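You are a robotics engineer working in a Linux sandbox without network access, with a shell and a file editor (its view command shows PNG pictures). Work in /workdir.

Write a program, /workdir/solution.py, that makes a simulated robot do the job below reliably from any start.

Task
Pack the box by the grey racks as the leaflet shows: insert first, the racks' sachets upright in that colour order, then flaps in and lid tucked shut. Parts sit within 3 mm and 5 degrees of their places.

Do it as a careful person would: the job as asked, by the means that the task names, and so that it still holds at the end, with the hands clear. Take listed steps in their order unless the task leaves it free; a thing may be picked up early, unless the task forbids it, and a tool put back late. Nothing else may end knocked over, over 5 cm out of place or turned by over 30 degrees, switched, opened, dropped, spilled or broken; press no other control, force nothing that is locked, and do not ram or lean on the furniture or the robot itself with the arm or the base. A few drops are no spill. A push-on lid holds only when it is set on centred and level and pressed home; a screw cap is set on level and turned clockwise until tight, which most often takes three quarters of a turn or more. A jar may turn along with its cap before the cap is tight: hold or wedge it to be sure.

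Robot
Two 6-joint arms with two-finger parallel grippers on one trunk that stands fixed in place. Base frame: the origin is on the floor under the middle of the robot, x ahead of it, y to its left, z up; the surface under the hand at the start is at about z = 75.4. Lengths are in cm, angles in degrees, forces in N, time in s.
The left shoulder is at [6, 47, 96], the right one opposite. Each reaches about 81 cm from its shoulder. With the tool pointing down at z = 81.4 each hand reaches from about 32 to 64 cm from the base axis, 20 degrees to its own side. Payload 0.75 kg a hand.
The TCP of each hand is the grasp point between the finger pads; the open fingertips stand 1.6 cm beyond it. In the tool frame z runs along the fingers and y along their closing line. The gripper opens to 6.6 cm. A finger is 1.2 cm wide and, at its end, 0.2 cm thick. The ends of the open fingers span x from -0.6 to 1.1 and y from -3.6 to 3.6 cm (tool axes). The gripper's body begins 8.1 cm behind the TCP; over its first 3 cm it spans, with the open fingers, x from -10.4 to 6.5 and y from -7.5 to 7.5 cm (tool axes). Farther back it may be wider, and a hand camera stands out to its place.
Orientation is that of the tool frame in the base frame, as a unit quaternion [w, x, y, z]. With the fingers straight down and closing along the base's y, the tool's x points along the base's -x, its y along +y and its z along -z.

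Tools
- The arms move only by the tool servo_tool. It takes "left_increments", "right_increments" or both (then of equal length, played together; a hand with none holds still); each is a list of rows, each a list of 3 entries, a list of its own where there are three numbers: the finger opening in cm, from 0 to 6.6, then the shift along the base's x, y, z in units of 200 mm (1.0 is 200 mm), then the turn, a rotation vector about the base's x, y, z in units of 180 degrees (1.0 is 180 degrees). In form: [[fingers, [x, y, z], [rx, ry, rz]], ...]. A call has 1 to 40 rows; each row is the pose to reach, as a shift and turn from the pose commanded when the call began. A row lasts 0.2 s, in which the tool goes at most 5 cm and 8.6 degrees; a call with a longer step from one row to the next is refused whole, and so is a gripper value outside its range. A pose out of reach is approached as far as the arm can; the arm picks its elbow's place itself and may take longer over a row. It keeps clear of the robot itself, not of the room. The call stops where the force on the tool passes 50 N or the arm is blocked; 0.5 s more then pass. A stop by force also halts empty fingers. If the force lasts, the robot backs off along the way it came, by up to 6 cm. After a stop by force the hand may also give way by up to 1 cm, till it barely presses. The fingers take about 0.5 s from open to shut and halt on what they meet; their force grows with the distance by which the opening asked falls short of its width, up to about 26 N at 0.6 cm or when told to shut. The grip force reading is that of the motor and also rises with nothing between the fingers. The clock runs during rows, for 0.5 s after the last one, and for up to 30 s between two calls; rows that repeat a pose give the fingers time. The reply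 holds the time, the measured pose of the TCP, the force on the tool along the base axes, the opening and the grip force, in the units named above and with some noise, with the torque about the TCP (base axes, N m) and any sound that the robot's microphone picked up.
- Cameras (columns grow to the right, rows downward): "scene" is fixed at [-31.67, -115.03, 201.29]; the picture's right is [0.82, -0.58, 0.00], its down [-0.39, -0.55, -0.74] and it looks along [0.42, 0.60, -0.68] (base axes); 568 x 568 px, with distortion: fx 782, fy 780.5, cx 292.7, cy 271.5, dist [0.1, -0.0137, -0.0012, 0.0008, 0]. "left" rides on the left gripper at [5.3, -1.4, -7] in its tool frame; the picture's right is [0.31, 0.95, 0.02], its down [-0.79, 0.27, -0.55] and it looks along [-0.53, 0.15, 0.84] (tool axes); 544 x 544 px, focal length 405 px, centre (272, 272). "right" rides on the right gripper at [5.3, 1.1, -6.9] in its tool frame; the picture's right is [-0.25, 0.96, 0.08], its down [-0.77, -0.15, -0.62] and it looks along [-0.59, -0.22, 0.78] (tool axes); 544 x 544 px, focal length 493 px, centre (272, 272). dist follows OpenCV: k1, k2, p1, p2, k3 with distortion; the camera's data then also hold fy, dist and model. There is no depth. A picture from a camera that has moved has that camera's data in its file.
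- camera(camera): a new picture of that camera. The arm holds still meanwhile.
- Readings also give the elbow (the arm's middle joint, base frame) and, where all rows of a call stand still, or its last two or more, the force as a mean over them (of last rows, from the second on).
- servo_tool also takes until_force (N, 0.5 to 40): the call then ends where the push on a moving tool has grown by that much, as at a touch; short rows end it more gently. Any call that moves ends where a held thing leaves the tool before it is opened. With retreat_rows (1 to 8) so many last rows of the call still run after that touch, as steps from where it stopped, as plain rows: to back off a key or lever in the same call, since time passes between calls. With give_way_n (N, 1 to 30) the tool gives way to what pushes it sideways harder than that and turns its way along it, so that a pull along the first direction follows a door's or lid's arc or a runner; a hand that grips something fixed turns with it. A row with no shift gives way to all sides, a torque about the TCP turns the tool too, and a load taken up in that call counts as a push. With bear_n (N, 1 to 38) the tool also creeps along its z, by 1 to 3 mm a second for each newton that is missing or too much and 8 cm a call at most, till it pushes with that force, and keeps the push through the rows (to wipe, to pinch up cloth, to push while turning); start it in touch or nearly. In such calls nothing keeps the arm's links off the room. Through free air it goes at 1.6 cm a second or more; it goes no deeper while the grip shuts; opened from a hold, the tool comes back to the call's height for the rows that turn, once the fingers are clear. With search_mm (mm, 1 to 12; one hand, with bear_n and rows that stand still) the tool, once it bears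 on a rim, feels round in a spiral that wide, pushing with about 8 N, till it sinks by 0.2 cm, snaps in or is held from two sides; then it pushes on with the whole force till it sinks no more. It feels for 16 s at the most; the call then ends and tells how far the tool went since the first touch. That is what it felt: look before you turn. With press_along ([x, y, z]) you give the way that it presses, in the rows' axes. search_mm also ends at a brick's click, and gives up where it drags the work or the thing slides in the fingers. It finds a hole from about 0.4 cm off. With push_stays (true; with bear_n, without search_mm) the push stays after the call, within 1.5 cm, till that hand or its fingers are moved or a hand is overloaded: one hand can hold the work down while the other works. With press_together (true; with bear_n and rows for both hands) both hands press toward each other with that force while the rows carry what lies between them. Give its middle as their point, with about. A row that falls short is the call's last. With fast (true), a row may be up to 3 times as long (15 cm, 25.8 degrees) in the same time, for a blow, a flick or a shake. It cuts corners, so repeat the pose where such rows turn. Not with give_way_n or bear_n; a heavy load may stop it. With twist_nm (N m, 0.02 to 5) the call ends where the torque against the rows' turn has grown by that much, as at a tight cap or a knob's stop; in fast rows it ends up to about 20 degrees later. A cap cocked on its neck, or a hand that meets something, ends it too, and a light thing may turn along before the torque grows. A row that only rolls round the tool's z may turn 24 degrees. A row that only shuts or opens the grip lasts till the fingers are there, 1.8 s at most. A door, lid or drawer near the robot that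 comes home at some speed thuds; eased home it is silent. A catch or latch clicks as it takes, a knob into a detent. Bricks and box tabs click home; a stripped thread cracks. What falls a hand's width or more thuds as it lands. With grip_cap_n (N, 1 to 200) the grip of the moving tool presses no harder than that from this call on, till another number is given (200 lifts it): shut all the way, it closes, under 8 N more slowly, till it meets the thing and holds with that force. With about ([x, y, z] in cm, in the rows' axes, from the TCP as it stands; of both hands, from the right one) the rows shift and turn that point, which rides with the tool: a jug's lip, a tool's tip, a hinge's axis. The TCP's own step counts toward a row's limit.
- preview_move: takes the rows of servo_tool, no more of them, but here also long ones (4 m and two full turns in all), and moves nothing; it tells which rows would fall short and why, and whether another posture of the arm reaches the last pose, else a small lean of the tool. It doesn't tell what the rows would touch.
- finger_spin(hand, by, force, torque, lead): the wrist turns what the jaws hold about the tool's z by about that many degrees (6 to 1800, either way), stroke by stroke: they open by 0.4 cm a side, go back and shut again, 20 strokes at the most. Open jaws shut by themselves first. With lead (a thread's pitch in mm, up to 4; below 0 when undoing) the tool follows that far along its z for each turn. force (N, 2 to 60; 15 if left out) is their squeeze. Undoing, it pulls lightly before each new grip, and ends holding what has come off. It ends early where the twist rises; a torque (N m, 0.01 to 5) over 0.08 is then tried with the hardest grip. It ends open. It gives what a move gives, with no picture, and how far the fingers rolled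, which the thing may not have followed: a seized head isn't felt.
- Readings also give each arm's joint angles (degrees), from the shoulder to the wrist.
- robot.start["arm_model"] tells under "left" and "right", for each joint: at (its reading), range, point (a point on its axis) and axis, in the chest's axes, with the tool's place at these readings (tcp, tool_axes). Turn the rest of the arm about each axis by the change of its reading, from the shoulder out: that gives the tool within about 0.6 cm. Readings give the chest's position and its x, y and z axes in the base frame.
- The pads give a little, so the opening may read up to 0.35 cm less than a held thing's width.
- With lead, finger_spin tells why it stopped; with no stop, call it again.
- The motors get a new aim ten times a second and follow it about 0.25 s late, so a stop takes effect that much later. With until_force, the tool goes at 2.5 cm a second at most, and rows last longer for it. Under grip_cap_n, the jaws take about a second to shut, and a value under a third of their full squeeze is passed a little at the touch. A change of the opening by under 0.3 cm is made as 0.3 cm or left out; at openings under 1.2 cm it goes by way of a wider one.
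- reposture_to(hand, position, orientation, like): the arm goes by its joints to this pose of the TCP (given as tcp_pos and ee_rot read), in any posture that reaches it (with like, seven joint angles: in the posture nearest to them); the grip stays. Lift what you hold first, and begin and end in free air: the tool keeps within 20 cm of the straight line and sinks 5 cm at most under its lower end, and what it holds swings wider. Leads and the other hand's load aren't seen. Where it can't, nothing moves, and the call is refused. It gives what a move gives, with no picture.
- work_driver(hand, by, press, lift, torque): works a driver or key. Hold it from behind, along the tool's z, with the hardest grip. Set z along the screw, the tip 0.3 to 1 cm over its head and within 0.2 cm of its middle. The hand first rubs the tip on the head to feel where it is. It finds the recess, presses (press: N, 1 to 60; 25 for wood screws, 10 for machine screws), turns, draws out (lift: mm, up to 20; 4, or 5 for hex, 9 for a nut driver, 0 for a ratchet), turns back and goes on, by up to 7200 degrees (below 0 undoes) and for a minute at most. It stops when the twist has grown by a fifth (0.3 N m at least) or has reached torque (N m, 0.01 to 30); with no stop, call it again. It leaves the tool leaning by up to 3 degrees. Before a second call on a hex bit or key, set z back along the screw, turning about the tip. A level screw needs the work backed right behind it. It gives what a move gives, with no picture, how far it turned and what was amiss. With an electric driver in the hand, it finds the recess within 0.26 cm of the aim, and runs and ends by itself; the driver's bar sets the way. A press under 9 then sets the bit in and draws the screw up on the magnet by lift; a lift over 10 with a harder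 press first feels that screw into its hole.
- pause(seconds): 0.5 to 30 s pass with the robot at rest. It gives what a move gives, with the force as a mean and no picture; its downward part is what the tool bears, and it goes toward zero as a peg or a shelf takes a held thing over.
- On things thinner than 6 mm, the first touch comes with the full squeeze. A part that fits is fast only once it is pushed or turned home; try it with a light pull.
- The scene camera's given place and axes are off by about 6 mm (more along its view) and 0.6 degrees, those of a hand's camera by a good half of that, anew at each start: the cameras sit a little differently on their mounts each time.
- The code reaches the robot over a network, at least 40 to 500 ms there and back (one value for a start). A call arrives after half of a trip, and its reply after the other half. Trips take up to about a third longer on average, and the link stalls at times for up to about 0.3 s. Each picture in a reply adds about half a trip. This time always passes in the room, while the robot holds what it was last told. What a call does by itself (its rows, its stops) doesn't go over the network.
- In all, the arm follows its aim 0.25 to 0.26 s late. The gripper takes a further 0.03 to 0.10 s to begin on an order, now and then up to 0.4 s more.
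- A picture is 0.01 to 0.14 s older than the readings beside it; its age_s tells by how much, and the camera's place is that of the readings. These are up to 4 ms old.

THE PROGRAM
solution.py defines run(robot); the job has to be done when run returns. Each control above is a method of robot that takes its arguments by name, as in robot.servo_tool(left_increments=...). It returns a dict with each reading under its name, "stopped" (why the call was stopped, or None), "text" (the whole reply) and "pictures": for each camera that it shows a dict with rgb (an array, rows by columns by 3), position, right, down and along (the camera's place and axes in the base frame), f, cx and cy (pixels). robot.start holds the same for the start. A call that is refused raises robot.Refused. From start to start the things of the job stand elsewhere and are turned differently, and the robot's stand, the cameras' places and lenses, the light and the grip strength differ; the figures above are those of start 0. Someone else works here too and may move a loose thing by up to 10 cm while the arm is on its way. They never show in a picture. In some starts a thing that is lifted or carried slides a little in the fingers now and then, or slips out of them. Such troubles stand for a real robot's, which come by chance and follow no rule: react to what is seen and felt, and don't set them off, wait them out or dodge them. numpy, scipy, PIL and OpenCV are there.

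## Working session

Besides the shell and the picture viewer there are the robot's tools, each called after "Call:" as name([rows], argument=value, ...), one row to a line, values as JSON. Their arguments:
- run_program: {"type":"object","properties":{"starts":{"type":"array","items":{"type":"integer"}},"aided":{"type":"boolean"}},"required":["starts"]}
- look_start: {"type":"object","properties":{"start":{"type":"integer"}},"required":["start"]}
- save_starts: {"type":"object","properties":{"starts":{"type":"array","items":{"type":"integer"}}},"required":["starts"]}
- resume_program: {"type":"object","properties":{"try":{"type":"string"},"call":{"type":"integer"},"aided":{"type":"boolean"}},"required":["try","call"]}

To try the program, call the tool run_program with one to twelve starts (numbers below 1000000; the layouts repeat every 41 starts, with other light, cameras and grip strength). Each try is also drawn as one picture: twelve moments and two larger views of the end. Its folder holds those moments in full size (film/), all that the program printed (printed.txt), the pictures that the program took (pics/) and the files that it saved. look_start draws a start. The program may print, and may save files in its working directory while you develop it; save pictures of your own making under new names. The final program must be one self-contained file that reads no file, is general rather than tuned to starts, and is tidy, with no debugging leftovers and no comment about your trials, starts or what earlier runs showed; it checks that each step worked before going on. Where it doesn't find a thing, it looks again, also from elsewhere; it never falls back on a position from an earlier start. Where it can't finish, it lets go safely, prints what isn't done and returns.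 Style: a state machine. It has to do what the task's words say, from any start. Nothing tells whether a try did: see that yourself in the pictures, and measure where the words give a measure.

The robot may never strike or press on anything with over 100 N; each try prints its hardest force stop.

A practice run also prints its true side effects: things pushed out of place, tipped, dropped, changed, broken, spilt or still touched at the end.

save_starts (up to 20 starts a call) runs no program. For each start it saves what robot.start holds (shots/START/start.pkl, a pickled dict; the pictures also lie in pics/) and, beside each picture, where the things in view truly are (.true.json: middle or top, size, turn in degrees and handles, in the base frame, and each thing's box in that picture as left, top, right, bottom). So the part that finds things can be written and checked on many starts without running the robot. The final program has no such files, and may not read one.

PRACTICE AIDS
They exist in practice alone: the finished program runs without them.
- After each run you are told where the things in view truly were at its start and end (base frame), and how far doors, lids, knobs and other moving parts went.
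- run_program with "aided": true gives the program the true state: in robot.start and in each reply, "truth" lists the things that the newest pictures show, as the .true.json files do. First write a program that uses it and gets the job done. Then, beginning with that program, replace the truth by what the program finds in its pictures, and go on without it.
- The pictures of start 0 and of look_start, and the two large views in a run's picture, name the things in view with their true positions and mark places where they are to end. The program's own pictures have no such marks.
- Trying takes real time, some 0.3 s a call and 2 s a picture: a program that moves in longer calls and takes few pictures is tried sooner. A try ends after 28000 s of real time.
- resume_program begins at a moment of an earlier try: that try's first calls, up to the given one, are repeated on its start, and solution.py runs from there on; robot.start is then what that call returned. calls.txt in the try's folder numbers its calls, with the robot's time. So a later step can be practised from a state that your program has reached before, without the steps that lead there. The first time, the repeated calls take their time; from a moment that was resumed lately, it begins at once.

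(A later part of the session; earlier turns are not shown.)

```bash
cd /workdir && cat src/50_plan.py src/60_scene.py
```

```text
# ---------------------------------------------------------------- keeping clear
# What moves is a set of balls (x, y, z, radius); what stands is a list of rounded blocks.

FINGER_BALLS = np.array([[0.27, 0.2, 1.2, 0.5], [0.1, 0.5, 0, 0.9], [0, 0.9, -1.8, 1.5], [0, 1.5, -4.5, 2.2]])
BODY_BALLS = np.array([[0, 5.5, -9.5, 2.4], [0, -5.5, -9.5, 2.4], [0, 2, -9.3, 2.8], [0, -2, -9.3, 2.8],
                       [5.8, 0, -8.2, 2.9], [0, 0, -13.5, 4], [0, 0, -19, 4.5], [-5, 0, -12, 2.8], [-8.2, 0, -10.8, 3.1]])
PITCHES = (20, 25, 30, 35, 40, 45, 50)
SACHET_BITE, RIB_BITE, TUCK_OPENING = 1.15, 0.9, 4.0
SACHET_HOVER, SACHET_CARRY = 7.2, 10.3


def block(T, low, high, radius=0.0):
    return inv(T @ shift(*np.add(low, high) / 2)), np.subtract(high, low) / 2, radius


def placed(T, balls):
    return np.column_stack([apply(T, balls[:, :3]), balls[:, 3]])


def balls_at(points, radius=0.0):
    return np.insert(points, 3, radius, axis=1)


def hand_balls(opening):
    fingers = FINGER_BALLS + [0, opening / 2, 0, 0]
    return np.vstack([BODY_BALLS, fingers, fingers * [1, -1, 1, 1]])


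def clearance(balls, blocks):
    """The least distance from the balls to the blocks; leading axes of balls stand for separate cases."""
    least = np.full(balls.shape[:-2], np.inf)
    for to_block, half, radius in blocks:
        out = np.abs(apply(to_block, balls[..., :3])) - half
        distance = norm(np.maximum(out, 0)) + np.minimum(out.max(-1), 0) - radius
        least = np.minimum(least, (distance - balls[..., 3]).min(-1))
    return least


def lack(value, wanted):
    return np.maximum(wanted - value, 0) ** 2


def scaled(T, scale):
    return moved(T, (scale - 1) * T[:3, 3])


def tips_at(T, yaw, pitch, depth=0.0):
    """The tool pose that puts the middle of the fingertips this far below T's origin."""
    return T @ shift(z=-depth) @ pointing(yaw, pitch) @ shift(-0.27, 0, -1.6)


def between(A, B, step=1.5):
    by, turn = gap(A, B)
    count = int(max(norm(by) / step, norm(turn) / (5 * step))) + 1
    return [moved(A, part * by, part * turn) for part in np.arange(1, count + 1) / count]


def along(poses, step=1.5):
    return [T for A, B in zip(poses, poses[1:]) for T in between(A, B, step)]


def lid_block(box, scale, angle=LID_OPEN):
    return block(box @ scaled(lid_pose(angle), scale), scale * np.array([-11.8, -7, -0.8]), scale * np.array([0, 7, 0.1]))


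def box_balls(scale):
    rim = np.vstack([lattice([-BOX_X, BOX_X], np.linspace(-7, 7, 7), 2), lattice(np.linspace(-4, 4.5, 5), [-7, 7], 2),
                     lattice(np.linspace(-4, 4.5, 5), [-8.2, 8.2], 8.7)])
    lid = apply(lid_pose(LID_OPEN), lattice([-4, -7, -10.2], np.linspace(-7, 7, 5), 0))
    return balls_at(scale * np.vstack([rim, lid]))


def wall_grip(box, scale, hand):
    """The tool pose that pinches the box's front wall."""
    return tips_at(box @ shift(-5.15 * scale, SIDE[hand], BOX_Z * scale), -90 * SIDE[hand], 20, 2.0)


class Closing:
    """The tool poses for closing a box. Places are nominal and in the box's axes."""

    FLAP_HANDS = {"left": (-1, pointing(-30, 20)), "right": (-3, rot_x(25) @ pointing(-15, 35))}

    def __init__(self, box, scale):
        self.box, self.scale = box, scale

    def touch(self, place, turn, point):
        """The tool pose with this turn that puts a point of the tool at the place."""
        return self.box @ shift(*self.scale * np.array(place)) @ turn @ inv(shift(*point))

    def flap(self, hand, y, z):
        """Shut fingertips by the flap on the hand's own side."""
        x, turn = self.FLAP_HANDS[hand]
        return self.touch((x, SIDE[hand] * y, z), turn, (0.76, 0, 1.6))

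    def flap_sweep(self, hand):
        return [self.flap(hand, y, z) for y, z in ((9.8, 7.9), (7.2, 8.1), (6.3, 7.8), (5.8, 7.2), (5.7, 6.7))]

    def hook(self, angle, radius=7.0, y=6.9):
        """The open left hand, its far finger behind the side edge of the lid at this angle."""
        turn = pointing(-90 - np.clip(yaw_of(self.box) - 5, 0, 20), 42)
        return self.touch(apply(lid_pose(angle), [-radius, y, 0]), turn, (0, 3.3, -1))

    def straddle(self, hand, place, opening, lean, pitch):
        """One finger behind the other, the near one at the place, the hand leaning toward the robot."""
        turn = rot_y(-lean) @ pointing(-90 * SIDE[hand], pitch)
        return self.touch(place, turn, (0.76, -SIDE[hand] * opening / 2, 1.6))

    def drawing(self, opening, lean, z=6.7, y=5.8):
        """The left hand's near finger on its flap and the far one behind the lid."""
        return self.straddle("left", (-1.4, y, z), opening, lean, 20)

    def over_lid(self, y, z):
        return self.touch((-1.5, -y, z), self.FLAP_HANDS["right"][1], (0.27, 0, 1.6))

    def shoehorn(self, x, z, lean):
        """The right hand's near finger in front of the tuck flap and the far one on the lid."""
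        return self.straddle("right", (x, -1.2, z), TUCK_OPENING * self.scale, lean, 25)

    def backstop(self, yaw, behind, aside=0.0, above=0.0):
        """The left hand's shut fingers, their flank by the lid's hinge."""
        return self.touch(LID_HINGE + (behind, 2 + aside, above), pointing(yaw, 40), (1.1, -0.95, -0.05))

    def extremes(self):
        return {"left": [self.hook(127), self.backstop(-85, 2)],
                "right": [self.flap("right", 10, 11), self.shoehorn(-7.3, 14, 12), self.shoehorn(-4, 7, 0)]}


class Planner:
    """Chooses where the box should stand, how it gets there and how steeply each part is held."""

    def __init__(self, arms, scale, leaflet, standing, front):
        self.arms, self.scale, self.leaflet, self.front = arms, scale, leaflet, front
        self.standing = standing + [leaflet]

    def strain(self, hand, poses, blocks):
        """How badly these tool poses lack reach or room."""
        reach = min(self.arms[hand].slack_in_reach(T) for T in poses)
        room = clearance(np.vstack([placed(T, BODY_BALLS) for T in poses]), blocks)
        return 3 * lack(reach, 2.5) + 100 * lack(reach, 0.8) + 2 * lack(room, 2.0)

    def pitch_for(self, hand, source, target, box):
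        """The best pitch for taking a part from source to target, and its cost."""
        blocks = [self.leaflet, lid_block(box, self.scale)]
        costs = [self.strain(hand, [tips_at(T, 0, pitch, depth) for T in (source, target) for depth in (1, -9)], blocks)
                 + ((pitch - 20) / 18) ** 2 for pitch in PITCHES]
        return PITCHES[np.argmin(costs)], min(costs)

    def backstop_yaw(self, box):
        """The more the fingers come from behind, the less the box can wedge them upward."""
        closing, best = Closing(box, self.scale), min(-108, -90 - yaw_of(box))
        return min(np.arange(best, -65, 4), key=lambda yaw: ((yaw - best) / 40) ** 2
                   + self.strain("left", [closing.backstop(yaw, 4)], [self.leaflet]))

    def slide(self, box, goal):
        """The hand and the poses by which the box is best slid to the goal, and the cost."""
        by, turn = gap(box, goal)
        outline, options = box_balls(self.scale), []
        wanted = min(1.5, clearance(placed(box, outline), self.standing))
        for x, y, part in itertools.product((0.5, 0, 1), (0.5, 0, 1), (0.5, 0, 1)):
            route = [box, moved(box, by * [x, y, 0], part * turn), goal]
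            way = along(route, 2)
            room = clearance(np.array([placed(T, outline) for T in way]), self.standing).min()
            options.append((3 * lack(room, wanted) + 0.02 * len(way), route, way))
            if room >= wanted:
                break
        cost, route, way = min(options, key=lambda option: option[0])
        strain, _, hand = min((self.strain(hand, [wall_grip(T, self.scale, hand) for T in [box @ shift(z=5)] + way],
                                           [self.leaflet]), -SIDE[hand] * box[1, 3], hand) for hand in HANDS)
        return hand, route[1:], cost + strain

    def work_cost(self, box, moves):
        """How awkward the job is with the box here; moves lists (hand, source, target in the box)."""
        costs = [self.pitch_for(hand, source, box @ target, box)[1] for hand, source, target in moves]
        closing = sum(self.strain(hand, poses, [self.leaflet]) for hand, poses in Closing(box, self.scale).extremes().items())
        return max(costs, default=0) + 0.1 * sum(costs) + 0.5 * closing

    def standing_cost(self, outlines):
        return (2 * lack(clearance(outlines, self.standing), 1.8) + 0.2 * lack(clearance(outlines, [self.leaflet]), 4)
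                + 0.5 * lack(outlines[..., 0].min(-1), self.front))

    def place_for(self, box, moves):
        """The hand and the route that bring the box to a good place, or None if it may stay."""
        spots, rough = lattice(np.arange(28, 58), np.arange(-16, 25), box[2, 3]), []
        for yaw in range(-60, 76, 5):
            cost = self.standing_cost(placed(rot_z(yaw), box_balls(self.scale)) + balls_at(spots)[:, None])
            cost += (yaw / 35) ** 2 + 0.03 * norm(spots - box[:3, 3])
            slacks = [self.arms[hand].span - norm(spots - self.arms[hand].shoulder + apply(
                tips_at(rot_z(yaw) @ target, 0, 35, -9), self.arms[hand].wrist)) for hand, _, target in moves]
            guess = cost + 0.4 * lack(np.min(slacks, axis=0), 4.5)
            rough += [(guess[i], cost[i], pose((0, 0, yaw), spots[i])) for i in np.argsort(guess)[[0, 1, 3, 6, 10, 16, 25]]]
        least = self.standing_cost(placed(box, box_balls(self.scale))) + (yaw_of(box) / 35) ** 2
        least, best = least + self.work_cost(box, moves) - 1.0, None
        for _, cost, goal in sorted(rough, key=lambda item: item[0])[:70]:
            if cost < least:
                cost += self.work_cost(goal, moves)
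            if cost < least:
                hand, route, more = self.slide(box, goal)
                if cost + more < least:
                    least, best = cost + more, (hand, route)
        return best


# ---------------------------------------------------------------- the scene

@dataclass
class Sighting:
    """A pose as a camera saw it, so that it gains from all that is learnt of the arm later."""
    hand: str
    joints: np.ndarray
    seen: np.ndarray


@dataclass(eq=False)
class Sachet:
    hand: str
    hue: float
    sighting: Sighting
    colour: str = None
    slot: int = None
    in_rack: bool = True
    packed: bool = False
    offset: tuple = (0.0, 0.0)    # of its top edge from where it belongs, along and across the slot
    straightened: int = 0


OCTAHEDRON = 1.25 * np.vstack([np.eye(3), -np.eye(3)])


class Scene:
    """Knows where everything is, looks at it and takes the hands safely past it."""

    def __init__(self, rig):
        self.rig, self.world = rig, rig.world
        self.racks, self.sachets, self.known = {}, [], set()
        self.leaflet = self.insert_in_box = None
        self.loads = {hand: np.zeros((0, 4)) for hand in HANDS}
        self.shapes = {"box": EMPTY_BOX, "insert": INSERT}
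        self.lid = LID_OPEN

    @property
    def box(self):
        return self.world.thing("box")

    def in_box(self, T):
        return self.box @ scaled(T, self.world.scale)

    def where(self, sighting, height=0.0):
        """A sighting as an upright pose at this nominal height."""
        T = self.world.unview(sighting, sighting.seen)
        return pose((0, 0, yaw_of(T)), (*T[:2, 3], self.world.table + height * self.world.scale))

    def top_of(self, sachet):
        return self.where(sachet.sighting, RACK_FLOOR + SACHET_HEIGHT)

    def leaflet_foot(self):
        """The leaflet's pose and its own scale, which follows from its standing on the table."""
        eye, T = self.world.camera(self.leaflet)[:3, 3], self.world.unview(self.leaflet, self.leaflet.seen)
        stretch = (eye[2] - self.world.table) / (eye[2] - T[2, 3])
        return pose((0, 0, yaw_of(T)), eye + stretch * (T[:3, 3] - eye)), stretch * self.world.scale

    # -- what is in the way

    def leaflet_block(self):
        foot, scale = self.leaflet_foot()
        return block(foot @ rot_y(LEAFLET_LEAN), (0, -LEAFLET_Y * scale, 0), (4, LEAFLET_Y * scale, LEAFLET_TOP * scale))

    def part_blocks(self, headroom=0.0):
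        """The racks and the parts that stand outside the box."""
        blocks = [block(self.where(rack), (-4, -7.8, 0), (4, 7.8, 3)) for rack in self.racks.values()]
        blocks += [block(self.top_of(sachet), (-4.7, -0.3, -6), (4.7, 0.3, headroom))
                   for sachet in self.sachets if sachet.in_rack]
        if "insert" in self.known:
            blocks.append(block(self.world.thing("insert"), (-5, -6.8, 0), (5, 6.8, 2.8 + headroom)))
        return blocks

    def obstacles(self, hand):
        other, scale = OTHER[hand], self.world.scale
        blocks = self.part_blocks() + [block(shift(z=self.world.table), (0, -90, -9), (90, 90, 0))]
        blocks += [block(shift(*ball[:3]), (0, 0, 0), (0, 0, 0), ball[3] + 1)
                   for ball in placed(self.world.hand(other), self.balls(other))]
        if self.leaflet:
            blocks.append(self.leaflet_block())
        if "box" in self.known:
            blocks += [block(self.box, scale * np.array([-5.3, -8.2, 0]), scale * np.array([5.3, 8.2, 8.8])),
                       lid_block(self.box, scale, self.lid)]
        else:
            blocks.append(block(shift(z=self.world.table), (28, -20, 0), (70, 25, 18)))
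        return blocks

    def balls(self, hand):
        return np.vstack([hand_balls(self.rig.arms[hand].width), self.loads[hand]])

    def travel(self, hand, goal, *then, **how):
        """Take a hand to the goal by the clearest of several ways, then straight through further poses."""
        here, arm, balls, blocks = self.world.hand(hand), self.rig.arms[hand], self.balls(hand), self.obstacles(hand)
        pitch = -np.degrees(np.arcsin((here[2, 0] + goal[2, 0]) / 2))
        middle = shift(*(here[:3, 3] + goal[:3, 3]) / 2) @ pointing((yaw_of(here) + yaw_of(goal)) / 2, pitch)
        routes = [[middle, goal]]
        for rise, back in itertools.product((0, 4, 9, 15), (0, 6, 12)):
            top = max(here[2, 3], goal[2, 3]) + rise
            routes.append([moved(T, (x, 0, top - T[2, 3])) for T, x in ((here, 0), (middle, -back), (goal, 0))] + [goal])

        def cost(route):
            way = along([here] + route)
            room = clearance(np.array([placed(T, balls) for T in way]), blocks)
            return lack(room, 1.6).sum() + 0.03 * len(way) + 10 * lack(min(map(arm.slack_in_reach, way)), 0.7)

        for route in sorted(routes, key=cost)[:4]:
            if self.rig.path(hand, route, 16) is not None:
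                if cost(route) > 3: note('  TIGHT travel', hand, float(cost(route)))  #D
                return self.rig.move(hand, *route, *then, **how)
        raise Trouble(f"the {hand} hand finds no way")

    def park(self, hand):
        y = self.where(self.racks[hand])[1, 3] + SIDE[hand] * 8
        self.travel(hand, shift(25, y, 104) @ pointing(0, 0), opening=6.6)

    # -- looking

    def aimed(self, hand, target, distance, heading, pitch):
        """The tool pose whose camera sees the target between the fingertips, along this heading."""
        eye = self.rig.arms[hand].mount[:3, 3]
        ray = unit([0.9, 0, 1.6] - eye)
        x, y, _ = apply(pointing(0, pitch), ray)
        turn = pointing(heading - np.degrees(np.arctan2(y, x)), pitch)
        return shift(*target - apply(turn, eye + distance * ray)) @ turn

    def face(self, hand, target, views, avoid=()):
        """Take the first of the views (distance, heading, pitch) that has room and is within reach."""
        blocks, arm = self.obstacles(hand) + list(avoid), self.rig.arms[hand]
        poses = [self.aimed(hand, target, *view) for view in views]
        costs = [lack(clearance(placed(T, hand_balls(6.6)), blocks), 2) + lack(arm.slack_in_reach(T), 2) + 0.02 * i
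                 for i, T in enumerate(poses)]
        if min(costs) > 2.5:
            raise Trouble(f"the {hand} hand has no room for a view")
        self.travel(hand, poses[np.argmin(costs)], opening=6.6)

    def look(self, hand):
        """A picture in which the other hand is masked."""
        picture, other = self.rig.look(hand), OTHER[hand]
        T = inv(self.world.camera(picture)) @ self.world.hand(other)
        for ball in placed(T, hand_balls(self.rig.arms[other].width)):
            if ball[2] > 2 * ball[3]:
                picture.cover(ball[:3] + ball[3] * OCTAHEDRON)
        return picture

    def spot(self, name, picture, reach=0.0, turn=40):
        """Learn a thing's place from a picture, searching within reach if it isn't where it was."""
        world, shape = self.world, self.shapes[name]
        if name == "box" and name in self.known and world.measure(name, picture, shape, 0.74 if reach else 0.6):
            return True
        if not reach:
            return False
        fit, quality = search_shape(picture, shape, world.view(picture, world.thing(name)),
                                    (reach, reach, 0, 0, 0, turn), PAST_INSERT if name == "insert" else None)
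        note('  search', name, float(quality))  #D
        if quality < 0.66:
            return False
        if name not in self.known or not world.measure(name, picture, shape, fit.support - 0.06, (3, 2, 1.2), fit.pose):
            world.put(name, world.unview(picture, fit.pose), 3)
            return name not in self.known or bool(world.measure(name, picture, shape, 0.66, (3, 2, 1.2), fit.pose))
        return True

    def locate(self, name, hand, distance=27, heading=0, pitch=-5):
        """Look at the box or the insert until it is where it was expected, in the middle of the picture."""
        height, misses = 7 if name == "box" else 1.5, 0
        for _ in range(6):
            before = self.world.thing(name)
            aside = [(0, 0), (0, 0), (0, 8), (0, -8), (-8, 0), (8, 0)][misses]
            views = itertools.product(distance + 7 * bool(misses) + np.array([0, 4, -3, 8]),
                                      heading - SIDE[hand] * np.array([0, 25, 50]), pitch + np.array([0, 10, 20, 30]))
            self.face(hand, before[:3, 3] + (*aside, height), views)
            if not self.spot(name, self.look(hand), 12):
                misses += 1
            elif norm(gap(before, self.world.thing(name))[0]) < 2.5 and not misses:
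                return self.world.thing(name)
            else:
                misses = 0
        raise Trouble(f"the {name} can't be seen")

    def find_rack(self, hand):
        for x, y in ((27, 21), (27, 31), (27, 10), (35, 21), (20, 21), (34, 32), (34, 10)):
            self.travel(hand, shift(x, SIDE[hand] * y, 106) @ pointing(0, -8))
            picture = self.look(hand)
            below = self.world.view(picture, shift(x + 12, SIDE[hand] * y, self.world.table))
            seen, quality = search_rack(picture, below, (15, 12, 0, 0, 0, 45))
            note('  rack', hand, float(quality))  #D
            if quality > 0.7:
                self.racks[hand] = Sighting(hand, picture.joints, seen)
                return
        raise Trouble(f"the {hand} rack can't be found")

    def find(self, name, hands, guess):
        """Search for the box or the insert round a guess until two pictures agree."""
        world, turn = self.world, 180 if name == "box" else 90
        for aside, hand in itertools.product(((0, 0), (-6, 0), (6, 0), (0, 8), (0, -8)), hands):
            world.put(name, shift(*guess + (*aside, 0)), 3)
            self.park(OTHER[hand])
            for distance in (36, 30, 33):
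                before = world.thing(name)
                views = itertools.product((distance, distance + 5), (0, -SIDE[hand] * 30), (-5, 8, 20))
                self.face(hand, before[:3, 3] + (0, 0, 5 if name == "box" else 1), views)
                if not self.spot(name, self.look(hand), 12, turn):
                    break
                by, turned = gap(before, world.thing(name))
                if distance != 36 and norm(by) < 2 and abs(wrap(turned[2], 2 * turn)) < 8:
                    self.known.add(name)
                    return hand
        raise Trouble(f"the {name} can't be found")

    def find_sachets(self, hand):
        """The five sachets of a rack, seen at a slant so that their faces show."""
        for heading, pitch in ((55, 5), (70, 12), (40, 15)):
            rack = self.where(self.racks[hand])
            views = itertools.product((29, 33), yaw_of(rack) + SIDE[hand] * heading * np.array([-1, -0.7, 1]), [pitch])
            self.face(hand, rack[:3, 3] + (0, 0, 4), views)
            picture, found = self.look(hand), []
            seen, _ = search_rack(picture, self.world.view(picture, rack), (10, 10, 0, 0, 0, 20))
            self.racks[hand] = Sighting(hand, picture.joints, seen)
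            for slot, out in enumerate((0.5, 0, 0, 0, -0.5)):
                seat, spans = seen @ rack_seat(slot) @ shift(y=out), (2.7, 1.1 + abs(out), 0, 0, 0, 8)
                T, quality = max((search_sachet(picture, hue, seat, spans) for hue in HUES.values()), key=lambda m: m[1])
                hue, _ = hue_at(picture, apply(T, lattice(np.linspace(-4, 4, 30), 0, [-0.25, -0.45])))
                note('  sachet', hand, slot, float(quality), float(hue)); mark(picture, T)  #D
                if quality > 0.2:
                    found.append(Sachet(hand, hue, Sighting(hand, picture.joints, T)))
            if len(found) == 5:
                return found
        raise Trouble(f"the {hand} rack doesn't show five sachets")

    def view_leaflet(self, foot, point, heading, pitch):
        views = [(distance, heading, pitch) for distance in (38, 34, 42)]
        self.face("right", apply(foot, on_leaflet(point * [0.8, 1] - [0, 5])), views)
        return self.look("right")

    def read_leaflet(self):
        """The colour order, from the icons in the corners of the leaflet's steps 3 to 7."""
        icons = np.array([[(1 - step % 4) * LEAFLET_CELL + 1.15, LEAFLET_ROWS[step // 4] - 1] for step in range(2, 7)])
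        window, world = lattice(np.arange(-0.9, 1, 0.07), np.arange(-0.9, 1, 0.07), 0)[:, :2], self.world
        guess = shift(*self.where(self.racks["right"])[:3, 3] + (10, -10, 0))
        for aside, heading, pitch in ((0, 0, 35), (5, -10, 40), (-5, 10, 30), (0, -20, 35), (10, 0, 42), (-10, 0, 28)):
            picture, hues = self.view_leaflet(guess @ shift(y=aside), icons.mean(0), heading, pitch), {}
            fit, quality = search_shape(picture, LEAFLET, world.view(picture, guess), (7, 12, 3, 0, 0, 12), PAST_LEAFLET)
            note('  leaflet', float(quality)); mark(picture, fit.pose, LEAFLET)  #D
            if quality < 0.62:
                continue
            self.leaflet = Sighting("right", picture.joints, fit.pose)
            for looks_left in (3, 2, 1, 0):
                for i, icon in enumerate(icons):
                    points = apply(fit.pose, on_leaflet(icon + window))
                    if fit.support > 0.62 and picture.shows(picture.project(points)).all():
                        hues.setdefault(i, icon_hue(picture, points))
                hidden = [icon for i, icon in enumerate(icons) if i not in hues]
                if not hidden or not looks_left:
                    break
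                picture = self.view_leaflet(self.leaflet_foot()[0], hidden[0], heading, pitch)
                expected = world.view(picture, world.unview(self.leaflet, self.leaflet.seen))
                fit, _ = search_shape(picture, LEAFLET, expected, (0, 3, 3, 0, 0, 0), tries=3)
                note('  leaflet again', float(fit.support)); mark(picture, fit.pose, LEAFLET)  #D
            if not hidden:
                hues = [hues[i] for i in range(5)]
                order = name_colours(hues, 1)
                note('  icons', np.array(hues))  #D
                if all(abs(wrap(hue - HUES[name])) < 0.7 * hue_tolerance(hue)[0] for hue, name in zip(hues, order)):
                    return order
        raise Trouble("the leaflet can't be read")
```

```bash
cd /workdir && cat src/70_job.py
```

```text
# ---------------------------------------------------------------- the job

GRIP_CAP = 9


class Job:
    """The state machine. Each state is a method that gives the name of the next one."""

    def __init__(self, robot):
        self.rig = Rig(robot)
        self.world, self.scene = self.rig.world, Scene(self.rig)
        self.sachet = self.hand = self.grip = None

    def planner(self):
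        scene = self.scene
        front = min(scene.where(rack)[0, 3] for rack in scene.racks.values()) - 4
        return Planner(self.rig.arms, self.world.scale, scene.leaflet_block(), scene.part_blocks(headroom=9), front)

    def insert_top(self):
        T = self.world.thing("insert")
        return pose((0, 0, wrap(yaw_of(T) + 25, 180) - 25), T[:3, 3] + (0, 0, RIB_TOP * self.world.scale))

    def seat(self, sachet):
        """The pose in which a sachet is to end."""
        x, y, _ = self.scene.insert_in_box[:3, 3]
        return self.scene.in_box(pose((0, 0, yaw_of(self.scene.insert_in_box)), (x / 2, y, 0)) @ box_seat(sachet.slot))

    def survey(self):
        scene = self.scene
        self.rig.go_both({hand: [shift(27, SIDE[hand] * 21, 106) @ pointing(0, -8)] for hand in HANDS}, opening=6.6)
        for hand in HANDS:
            scene.find_rack(hand)
        order = scene.read_leaflet()
        left, right = (scene.where(scene.racks[hand])[:3, 3] for hand in HANDS)
        first = scene.find("box", HANDS[::-1], (left + right) / 2 + (7, 0, 0))
        for hand in (first, OTHER[first]):
            scene.locate("box", hand, 26, -SIDE[hand] * 10, -8)
            scene.locate("box", hand, 27, -SIDE[hand] * 65, 22)
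            scene.park(hand)
        scene.find("insert", ["left"], left + (14, 0, 0))
        scene.sachets = scene.find_sachets("left") + scene.find_sachets("right")
        for sachet, colour in zip(scene.sachets, name_colours([sachet.hue for sachet in scene.sachets], 2)):
            sachet.colour = colour
        scene.sachets.sort(key=lambda sachet: order.index(sachet.colour))
        for slot, sachet in enumerate(scene.sachets):
            sachet.slot = slot
        note(order, [s.colour[0] + s.hand[0] for s in scene.sachets])  #D
        return "place_box"

    def place_box(self):
        """Slide the box to where both hands reach into it."""
        scene, scale = self.scene, self.world.scale
        moves = [(sachet.hand, scene.top_of(sachet), scaled(box_seat(sachet.slot), scale))
                 for sachet in scene.sachets if not sachet.packed]
        if "insert" in scene.known:
            moves.append(("left", self.insert_top(), shift(z=RIB_TOP)))
        plan = self.planner().place_for(scene.box, moves)
        if plan:
            hand, route = plan
            note('  plan', hand, route[-1][:2, 3], float(yaw_of(route[-1])))  #D
            before = scene.box
            scene.park(OTHER[hand])
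            if norm(gap(before, scene.locate("box", hand))[0]) > 1:
                return "place_box"
            grips = [wall_grip(T, scale, hand) for T in [scene.box] + route]
            scene.travel(hand, moved(grips[0], (0, 0, 5)), opening=3)
            self.rig.settle(hand, grips[0], (0.5, 0.35, 0.3))
            self.rig.grip(hand, 0, grip_cap_n=GRIP_CAP)
            self.rig.move(hand, *[moved(T, (0, 0, 0.3)) for T in grips], speed=6)
            self.rig.move(hand, grips[-1], speed=4)
            self.rig.grip(hand, 3)
            self.rig.move(hand, moved(grips[-1], (0, 0, 6)))
            self.world.put("box", route[-1], 1)
            scene.locate("box", hand)
            scene.park(hand)
        return "next_part"

    def next_part(self):
        if self.scene.insert_in_box is None:
            return "take_insert"
        self.sachet = next((sachet for sachet in self.scene.sachets if not sachet.packed), None)
        return "take_sachet" if self.sachet else "fold_flaps"

    def take_insert(self):
        """Grip the insert across its five middle ribs."""
        scene, world, scale = self.scene, self.world, self.world.scale
        scene.locate("insert", "left", 24, yaw_of(self.insert_top()))
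        pitch, _ = self.planner().pitch_for("left", self.insert_top(), scene.in_box(shift(z=RIB_TOP)), scene.box)
        span = (4 * RIB_PITCH + 0.55) * scale
        scene.travel("left", tips_at(self.insert_top() @ shift(-2.5), 0, pitch, -2.5), opening=span + 0.35)
        if not world.measure("insert", scene.look("left"), INSERT, 0.65, (12, 8, 5, 3, 2)):
            raise Trouble("the insert isn't under the hand")
        self.rig.move("left", *[tips_at(self.insert_top(), 0, pitch, depth) for depth in (-3.7, -2.2)], speed=4.5, rest=0)
        self.rig.settle("left", tips_at(self.insert_top(), 0, pitch, -0.7), (0.2, 0.09, 0.25))
        self.rig.move("left", tips_at(self.insert_top(), 0, pitch, RIB_BITE), speed=4.5, rest=0)
        width = self.rig.grip("left", 0, grip_cap_n=GRIP_CAP)
        note('  width', float(width), float(span))  #D
        if abs(width - span + 0.1) > 0.45:
            raise Trouble("the fingers missed the insert's ribs")
        self.grip = inv(world.hand("left")) @ self.insert_top() @ shift(z=-RIB_TOP * scale)
        scene.known.discard("insert")
        scene.loads["left"] = placed(self.grip, balls_at(lattice(np.linspace(-5, 5, 4), np.linspace(-6.8, 6.8, 5), 0)))
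        self.rig.move("left", moved(world.hand("left"), (0, 0, 10.5)), speed=8)
        return "set_insert"

    def watch(self, hand, T, tool):
        """Turn a hand's camera on the pose T from the box's side, clear of the other hand at the pose tool."""
        avoid = [block(shift(*ball[:3]), (0, 0, -8), (0, 0, 3), ball[3]) for ball in placed(tool, BODY_BALLS)]
        views = [(distance, yaw_of(self.scene.box) - SIDE[hand] * heading, pitch)
                 for heading in (82, 70, 58, 46, 35) for pitch in (32, 22) for distance in (26, 30)]
        self.scene.face(hand, T[:3, 3], views, avoid)

    def set_insert(self):
        scene, world = self.scene, self.world

        def holding(height, back=0.0):
            return scene.in_box(shift(back, 0, height)) @ inv(self.grip)

        self.watch("right", scene.in_box(shift(z=7.5)), holding(7.5))
        if not scene.spot("box", scene.look("right"), 12):
            raise Trouble("the box can't be seen")
        scene.travel("left", holding(11))
        for height in (9.4, 7.7):
            self.rig.settle("left", holding(height), (0.3, 0.3, 0.4))
            for hand, doubt in (("left", spread(0.2, 0.15, 0.2, 1, 3, 1)), ("right", spread(0.15, 0.05, 0.15, 0.5, 1, 0.5))):
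                picture = scene.look(hand)
                fit = fit_shape(picture, INSERT, world.view(picture, world.hand("left") @ self.grip), doubt, (6, 4, 3, 2, 1.5))
                note('  held', hand, float(fit.support), fit.change); mark(picture, fit.pose, INSERT)  #D
                picture.cover(apply(fit.pose, np.vstack([lattice([-INSERT_X, INSERT_X], [-INSERT_Y, INSERT_Y], 0),
                                                         lattice([-RIB_X, RIB_X], [-INSERT_Y, INSERT_Y], RIB_TOP)])))
                scene.spot("box", picture)
                if fit.support > 0.6:
                    self.grip = inv(world.hand("left")) @ world.unview(picture, fit.pose)
                elif hand == "left":
                    raise Trouble("the insert isn't in the hand")
            compare(self, 'insert', world.hand("left") @ self.grip @ shift(z=1.35))  #D
        self.rig.move("left", holding(8.8, 0.12), speed=6, rest=0)
        self.rig.settle("left", holding(7.2, 0.12), (0.1, 0.08, 0.3))
        self.rig.move("left", holding(5.7, 0.12), holding(4), holding(1.8), speed=4.5, rest=0)
        self.rig.settle("left", holding(0.25))
        self.rig.grip("left", (4 * RIB_PITCH + 0.55) * world.scale + 0.4)
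        scene.loads["left"] = np.zeros((0, 4))
        self.rig.lift("left", 1.7, speed=4.5, rest=0)
        self.rig.lift("left", 8)
        return "check_insert"

    def check_insert(self):
        scene, world = self.scene, self.world
        scene.shapes["box"] = OPEN_BOX
        scene.face("left", scene.in_box(shift(z=4))[:3, 3],
                   [(distance, yaw_of(scene.box), pitch) for pitch in (-15, -8, 0, 8, 16) for distance in (24, 21, 19)])
        picture = scene.look("left")
        world.loosen("box", 0.2)
        if not scene.spot("box", picture, 12):
            raise Trouble("the box can't be seen")
        floor = world.view(picture, scene.in_box(shift(z=0.1)))
        fit = fit_shape(picture, RIBS, floor, spread(0.15, 0.15, 0.1, 0.5, 0.5, 1), (4, 3, 2, 1.2))
        note('  insert in box', float(fit.support), fit.change); mark(picture, fit.pose, RIBS)  #D
        compare(self, 'insert', world.unview(picture, fit.pose) @ shift(z=1.35))  #D
        if fit.support < 0.6:
            raise Trouble("the insert doesn't lie in the box")
        scene.insert_in_box = nudged(np.eye(4), fit.change * [1, 1, 0, 0, 0, 1])
        return "next_part"

    def sight_sachet(self, sachet, views, spans):
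        scene, hand = self.scene, sachet.hand
        top = scene.top_of(sachet)
        scene.face(hand, top[:3, 3] - (0, 0, 1), [(d, yaw_of(top) + heading, p) for d, heading, p in views])
        picture = scene.look(hand)
        T, quality = search_sachet(picture, sachet.hue, self.world.view(picture, top), spans)
        note('  sight', float(quality), difference(self.world.view(picture, top), T)); mark(picture, T)  #D
        if quality < 0.2:
            raise Trouble(f"a {sachet.colour} sachet isn't where it was")
        sachet.sighting = Sighting(hand, picture.joints, T)

    def take_sachet(self):
        scene, world, sachet, hand = self.scene, self.world, self.sachet, self.sachet.hand
        pitch, _ = self.planner().pitch_for(hand, scene.top_of(sachet), self.seat(sachet), scene.box)
        if norm(gap(world.hand(OTHER[hand]), scene.box)[0][:2]) < 14:
            scene.park(OTHER[hand])
        slants = [(d, SIDE[hand] * heading, 8) for heading in (-55, -40, 55) for d in (22, 26)]
        self.sight_sachet(sachet, slants, (2, 1.2, 0, 0, 0, 6))
        self.sight_sachet(sachet, itertools.product((17, 21, 25), [-SIDE[hand] * 15], (5, 15)), (0, 0.9, 0, 0, 0, 4))
        SACHET_BITE = (1.1, 0.8)[sachet.slot % 2]
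        hover = moved(self.seat(sachet), (0, 0, SACHET_HOVER))
        self.watch(OTHER[hand], hover @ shift(z=-4.5), tips_at(hover, 0, pitch, SACHET_BITE))
        top = scene.top_of(sachet)
        scene.travel(hand, tips_at(top, 0, pitch, -2.5), opening=2)
        self.rig.move(hand, tips_at(top, 0, pitch, -0.6), speed=5, rest=0)
        self.rig.settle(hand, tips_at(top, 0, pitch, SACHET_BITE), (0.4, 0.25, 0.17))
        width = self.rig.grip(hand, 0, grip_cap_n=GRIP_CAP)
        note('  pitch', pitch, 'width', float(width))  #D
        self.hand, self.grip, sachet.in_rack = hand, inv(world.hand(hand)) @ top, False
        scene.loads[hand] = placed(self.grip, balls_at(lattice(np.linspace(-4.7, 4.7, 5), 0, [0, -3, -6]), 0.2))
        self.rig.lift(hand, 3, speed=5, rest=0)
        self.rig.lift(hand, SACHET_CARRY - 3.8, speed=12, rest=0)
        return "set_sachet"

    def sight_slots(self, picture, held=None):
        """Learn where the box stands and how the insert lies in it, from the ribs that no sachet hides."""
        scene, world = self.scene, self.world
        body = lattice([-SACHET_X, SACHET_X], [-0.4, 0.4], [0, -SACHET_HEIGHT])
        for T in [self.seat(sachet) for sachet in scene.sachets if sachet.packed] + ([] if held is None else [held]):
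            picture.cover(apply(world.view(picture, T), body))
        ribs = scene.insert_in_box @ shift(z=0.1)
        shape = Shape([*OPEN_BOX.edges, *apply(ribs, INSERT.edges)], [*OPEN_BOX.faces, *apply(ribs, INSERT.faces)])
        return world.measure("box", picture, shape, 0.5, (10, 7, 5, 3, 2))

    def holding(self, height):
        """The tool pose that holds the sachet this far above its seat."""
        return moved(self.seat(self.sachet), (0, 0, height)) @ inv(self.grip)

    def set_sachet(self):
        scene, world, sachet, hand = self.scene, self.world, self.sachet, self.hand
        scene.travel(hand, self.holding(SACHET_CARRY), speed=12)
        for _ in range(3):
            self.rig.move(hand, self.holding(SACHET_HOVER), speed=5)
            self.sight_slots(scene.look(hand), world.hand(hand) @ self.grip)
            picture = scene.look(OTHER[hand])
            held = world.view(picture, world.hand(hand) @ self.grip)
            T, _ = search_sachet(picture, sachet.hue, held, (2, 0, 1.2, 0, 12, 0), SACHET_FACE)
            T, quality = search_sachet(picture, sachet.hue, T, (0.3, 0, 0.6, 8, 3, 0), SACHET_FACE)
            note('  held', float(quality), difference(held, T)); mark(picture, T)  #D
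            if quality < 0.2:
                raise Trouble(f"the {sachet.colour} sachet isn't in the hand")
            picture.cover(apply(T, lattice([-SACHET_X, SACHET_X], 0, [0, -SACHET_HEIGHT])))
            if not scene.spot("box", picture, 12):
                raise Trouble("the box can't be seen")
            change = difference(world.hand(hand) @ self.grip, world.unview(picture, T @ shift(z=0.1)))
            change[3] = np.clip(change[3], -6, 6)
            self.grip = nudged(self.grip, change * [1, 0, 1, 0, 1, 0]) @ shift(z=-1) @ rot_x(change[3]) @ shift(z=1)
            compare(self, 'sachet', world.hand(hand) @ self.grip @ shift(z=-2.95 * world.scale))  #D
            if norm(change[:3]) < 0.8 and abs(change[4]) < 4:
                break
        self.rig.move(hand, self.holding(SACHET_HOVER - 0.6), self.holding(4.6), speed=5, rest=0)
        self.rig.settle(hand, self.holding(3), (0.25, 0.15, 0.4))
        trace(self, 'above')  #D
        self.release_sachet()
        sachet.packed = True
        return "check_sachets"

    def release_sachet(self):
        """Lower the sachet as far as the fingers have room beside its neighbours, and let it drop home."""
        hand, world = self.hand, self.world
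        bite = -apply(inv(self.grip), [[0.76, 0, 1.6], [-0.21, 0, 1.6]])[:, 2].min()
        self.rig.settle(hand, self.holding(max(bite - 0.55, 0.1)))
        trace(self, 'low')  #D
        self.rig.grip(hand, 1.0)
        trace(self, 'open')  #D
        self.scene.loads[hand] = np.zeros((0, 4))
        self.rig.lift(hand, 1.0, speed=5.5, rest=0)
        self.rig.grip(hand, 2.6)
        self.rig.lift(hand, 4.5, rest=0)
        trace(self, 'off')  #D

    def look_into_box(self, sachet, heading, pitches):
        """A close picture of the sachets' tops, and the box's pose in it."""
        scene, world = self.scene, self.world
        views = [(distance, yaw_of(scene.box) + heading, pitch) for pitch in pitches for distance in (18, 20, 16)]
        scene.face(self.hand, self.seat(sachet)[:3, 3], views)
        picture = scene.look(self.hand)
        if not scene.spot("box", picture, 12):
            raise Trouble("the box can't be seen")
        fit = fit_shape(picture, OPEN_BOX, world.view(picture, scene.box), spread(0.1, 0.1, 0.05, 0.2, 0.2, 0.3), (3, 2, 1.2))
        return picture, fit.pose

    def check_sachets(self):
        """Measure the tops of the sachet last handled and of its neighbours."""
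        scene, world, last = self.scene, self.world, self.sachet
        near = [sachet for sachet in scene.sachets if sachet.packed and abs(sachet.slot - last.slot) < 3]
        world.loosen("box", 0.1)
        above, box_above = self.look_into_box(last, 0, (-15, -5, 5, 15, 25))
        aside, box_aside = self.look_into_box(last, -90 * SIDE[self.hand], (0, 8, 16, 24, 32))
        for sachet in near:
            seat = scaled(inv(scene.box) @ self.seat(sachet), 1 / world.scale)
            across, quality = top_edge(above, sachet.hue, box_above @ seat)
            top = box_aside @ seat @ shift(y=across)
            T, quality2 = search_sachet(aside, sachet.hue, top, (0.6, 0, 0, 0, 0, 0), 1.0)
            sachet.offset = difference(top, T)[0], across
            mark(above, box_above @ seat @ shift(y=across), _TOP); mark(aside, T, _TOP); top_note(self, sachet, quality, quality2)  #D
        crooked = [sachet for sachet in near if not sachet.straightened and (np.abs(sachet.offset) > (0.2, 0.22)).any()]
        if not crooked:
            return "next_part"
        self.sachet = crooked[0]
        return "straighten_sachet"

    def straighten_sachet(self):
        """Take a seated sachet by the rim of its top edge and set it down anew."""
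        scene, world, sachet, hand = self.scene, self.world, self.sachet, self.hand
        sachet.straightened += 1
        top = self.seat(sachet) @ shift(*sachet.offset)
        pitch, _ = self.planner().pitch_for(hand, top, top, scene.box)
        depth = 0.7 - 0.49 * np.sin(np.radians(pitch))
        scene.travel(hand, tips_at(top, 0, pitch, -4.5), opening=1.0)
        self.rig.move(hand, tips_at(top, 0, pitch, -2.6), speed=5, rest=0)
        self.rig.settle(hand, tips_at(top, 0, pitch, -1.0), (0.3, 0.12, 0.3))
        self.rig.move(hand, tips_at(top, 0, pitch, depth), speed=4.5, rest=0)
        self.grip = inv(world.hand(hand)) @ top
        self.grip[1, 3] = 0
        trace(self, 'in')  #D
        if abs(sachet.offset[0]) > 0.2 or sum(s.straightened for s in scene.sachets) % 2:
            note('  GRIP', self.rig.grip(hand, 0, grip_cap_n=GRIP_CAP))
            self.rig.move(hand, self.holding(1.6), speed=4.5, rest=0)
            trace(self, 'up')  #D
            self.release_sachet()
        else:
            self.rig.move(hand, self.holding(0), speed=4.5, rest=0)
            note('  PINCH', self.rig.grip(hand, 0.25))
            trace(self, 'pinched')  #D
            self.rig.grip(hand, 1.0)
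            self.rig.lift(hand, 1.0, speed=5.5, rest=0)
            self.rig.lift(hand, 4.5, rest=0)
            trace(self, 'off')  #D
        return "check_sachets"

    def push(self, hand, *poses, speed=2.5, **how):
        """Move in touch with the box, going on where the robot takes a card that springs away for a lost load."""
        for _ in range(4):
            if not self.rig.go(hand, *poses, speed=speed, touching=True, **how):
                tell(self, hand)  #D
                return
            here = self.world.hand(hand)
            poses = poses[np.argmin([norm(gap(here, T)[0]) for T in poses]):]
        raise Trouble(f"the {hand} hand can't get on")

    def fold_flaps(self):
        scene = self.scene
        for hand in HANDS:
            scene.park(OTHER[hand])
            closing = Closing(scene.locate("box", hand, 24, yaw_of(scene.box), -12), self.world.scale)
            sachets(self)  #D
            sweep = closing.flap_sweep(hand)
            scene.travel(hand, closing.flap(hand, 10, 11), sweep[0], opening=0)
            scene.shapes["box"] = BOX_AND_LID
            self.push(hand, *sweep[1:])
            self.push(hand, closing.flap(hand, 5.7, 9), closing.flap(hand, 8, 13), speed=6)
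        return "check_flaps"

    def check_flaps(self):
        scene = self.scene
        scene.park("right")
        scene.locate("box", "left", 26, yaw_of(scene.box), 0)
        picture = scene.look("left")
        angles = np.arange(10, 130, 3)
        for side in (1, -1):
            support = [edge_support(picture, Shape(flap_parts(side, angle)[0], step=0.2), self.world.view(picture, scene.box))
                       for angle in angles]
            note('  flap', angles[np.argmax(support)], np.array(support[::2]))  #D
        return "lower_lid"

    def lower_lid(self):
        """Draw the lid forward while both flaps are held in, then crease its hinge."""
        scene, closing = self.scene, Closing(self.scene.box, self.world.scale)
        scene.travel("left", moved(closing.hook(127, y=12), (0, 0, 3)), opening=6.6)
        scene.travel("right", closing.flap("right", 7.5, 11), opening=0)
        self.push("right", *closing.flap_sweep("right")[1:])
        scene.shapes["box"] = BOX_BODY
        self.push("left", closing.hook(127), closing.hook(100), closing.hook(82, 6.5), closing.drawing(6.6, 27, 8.6), speed=6)
        self.push("left", closing.drawing(6.6, 27))
        for opening, lean in ((5.8, 33), (5.0, 36)):
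            self.push("left", closing.drawing(opening, lean), opening=opening)
        self.push("right", closing.flap("right", 5.7, 7.5), closing.flap("right", 10, 8.5), closing.over_lid(11, 14), speed=6)
        self.push("left", closing.drawing(4, 35), opening=4)
        self.push("right", closing.over_lid(5, 14), closing.over_lid(5, 12.3), speed=6)
        self.push("left", closing.drawing(4, 35, 7.3), closing.drawing(4, 35, 8, 10), speed=4)
        self.push("left", closing.drawing(4, 5, 14, 17), speed=16)
        self.push("right", closing.over_lid(5, 7.7), speed=4)
        self.push("right", closing.over_lid(5, 14), speed=6)
        scene.lid = 30
        return "check_lid"

    def check_lid(self):
        scene, world = self.scene, self.world
        views = [(distance, yaw_of(scene.box) + heading, 15) for heading in (30, 15, 0) for distance in (24, 27, 30)]
        scene.face("right", scene.in_box(shift(-2, 0, 5))[:3, 3], views)
        picture = scene.look("right")
        world.loosen("box", 0.4)
        scene.spot("box", picture, 12)
        angles = np.arange(0, 50)
        support = [edge_support(picture, Shape(lid_parts(angle, TUCK_OPEN)[0][:3]), world.view(picture, scene.box))
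                   for angle in angles]
        note('  lid', angles[np.argmax(support)], np.array(support[:36]))  #D
        sachets(self)  #D
        return "tuck_lid" if scene.lid else "done"

    def tuck_lid(self):
        """Bend the tuck flap against a backstop, lead it inside the front wall and press the lid home."""
        scene, closing = self.scene, Closing(self.scene.box, self.world.scale)
        scene.travel("right", closing.shoehorn(-7.3, 14, 12), opening=TUCK_OPENING * self.world.scale)
        self.push("right", closing.shoehorn(-7.3, 7.9, 12), speed=5)
        yaw = self.planner().backstop_yaw(scene.box)
        scene.travel("left", closing.backstop(yaw, 2, 6, 5), opening=0)
        self.rig.move("left", closing.backstop(yaw, 1.5), speed=8)
        self.rig.settle("left", closing.backstop(yaw, 0.7), 0.2, 0.25)
        self.push("left", closing.backstop(yaw, -0.2))
        for stage in ((-6.3, 7.85, 12), (-5.5, 7.75, 17), (-4.7, 7.55, 20), (-4.6, 6.0, 26), (-4.6, 5.7, 19), (-4.6, 5.7, 12),
                      (-4.8, 6.0, 7), (-5.2, 7.1, -2)):
            self.push("right", closing.shoehorn(*stage), speed=3)
        self.push("right", closing.shoehorn(-5, 8.5, 0))
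        self.push("left", closing.backstop(yaw, 1.5), closing.backstop(yaw, 2, 10, 5), speed=6)
        self.push("right", closing.shoehorn(-4, 8.5, 4), closing.shoehorn(-4, 6.5, 4))
        self.push("right", closing.shoehorn(-4, 5.5, 4))  #D
        self.push("right", closing.shoehorn(-4, 4.5, 4))
        self.push("right", closing.shoehorn(-4, 12, 4), speed=6)
        scene.lid = 0
        return "check_lid"

    def run(self, state="survey"):
        while state != "done":
            snapshot(self, state)  #D
            state = getattr(self, state)()
        snapshot(self, state)  #D


def run(robot):
    Job(robot).run()
```

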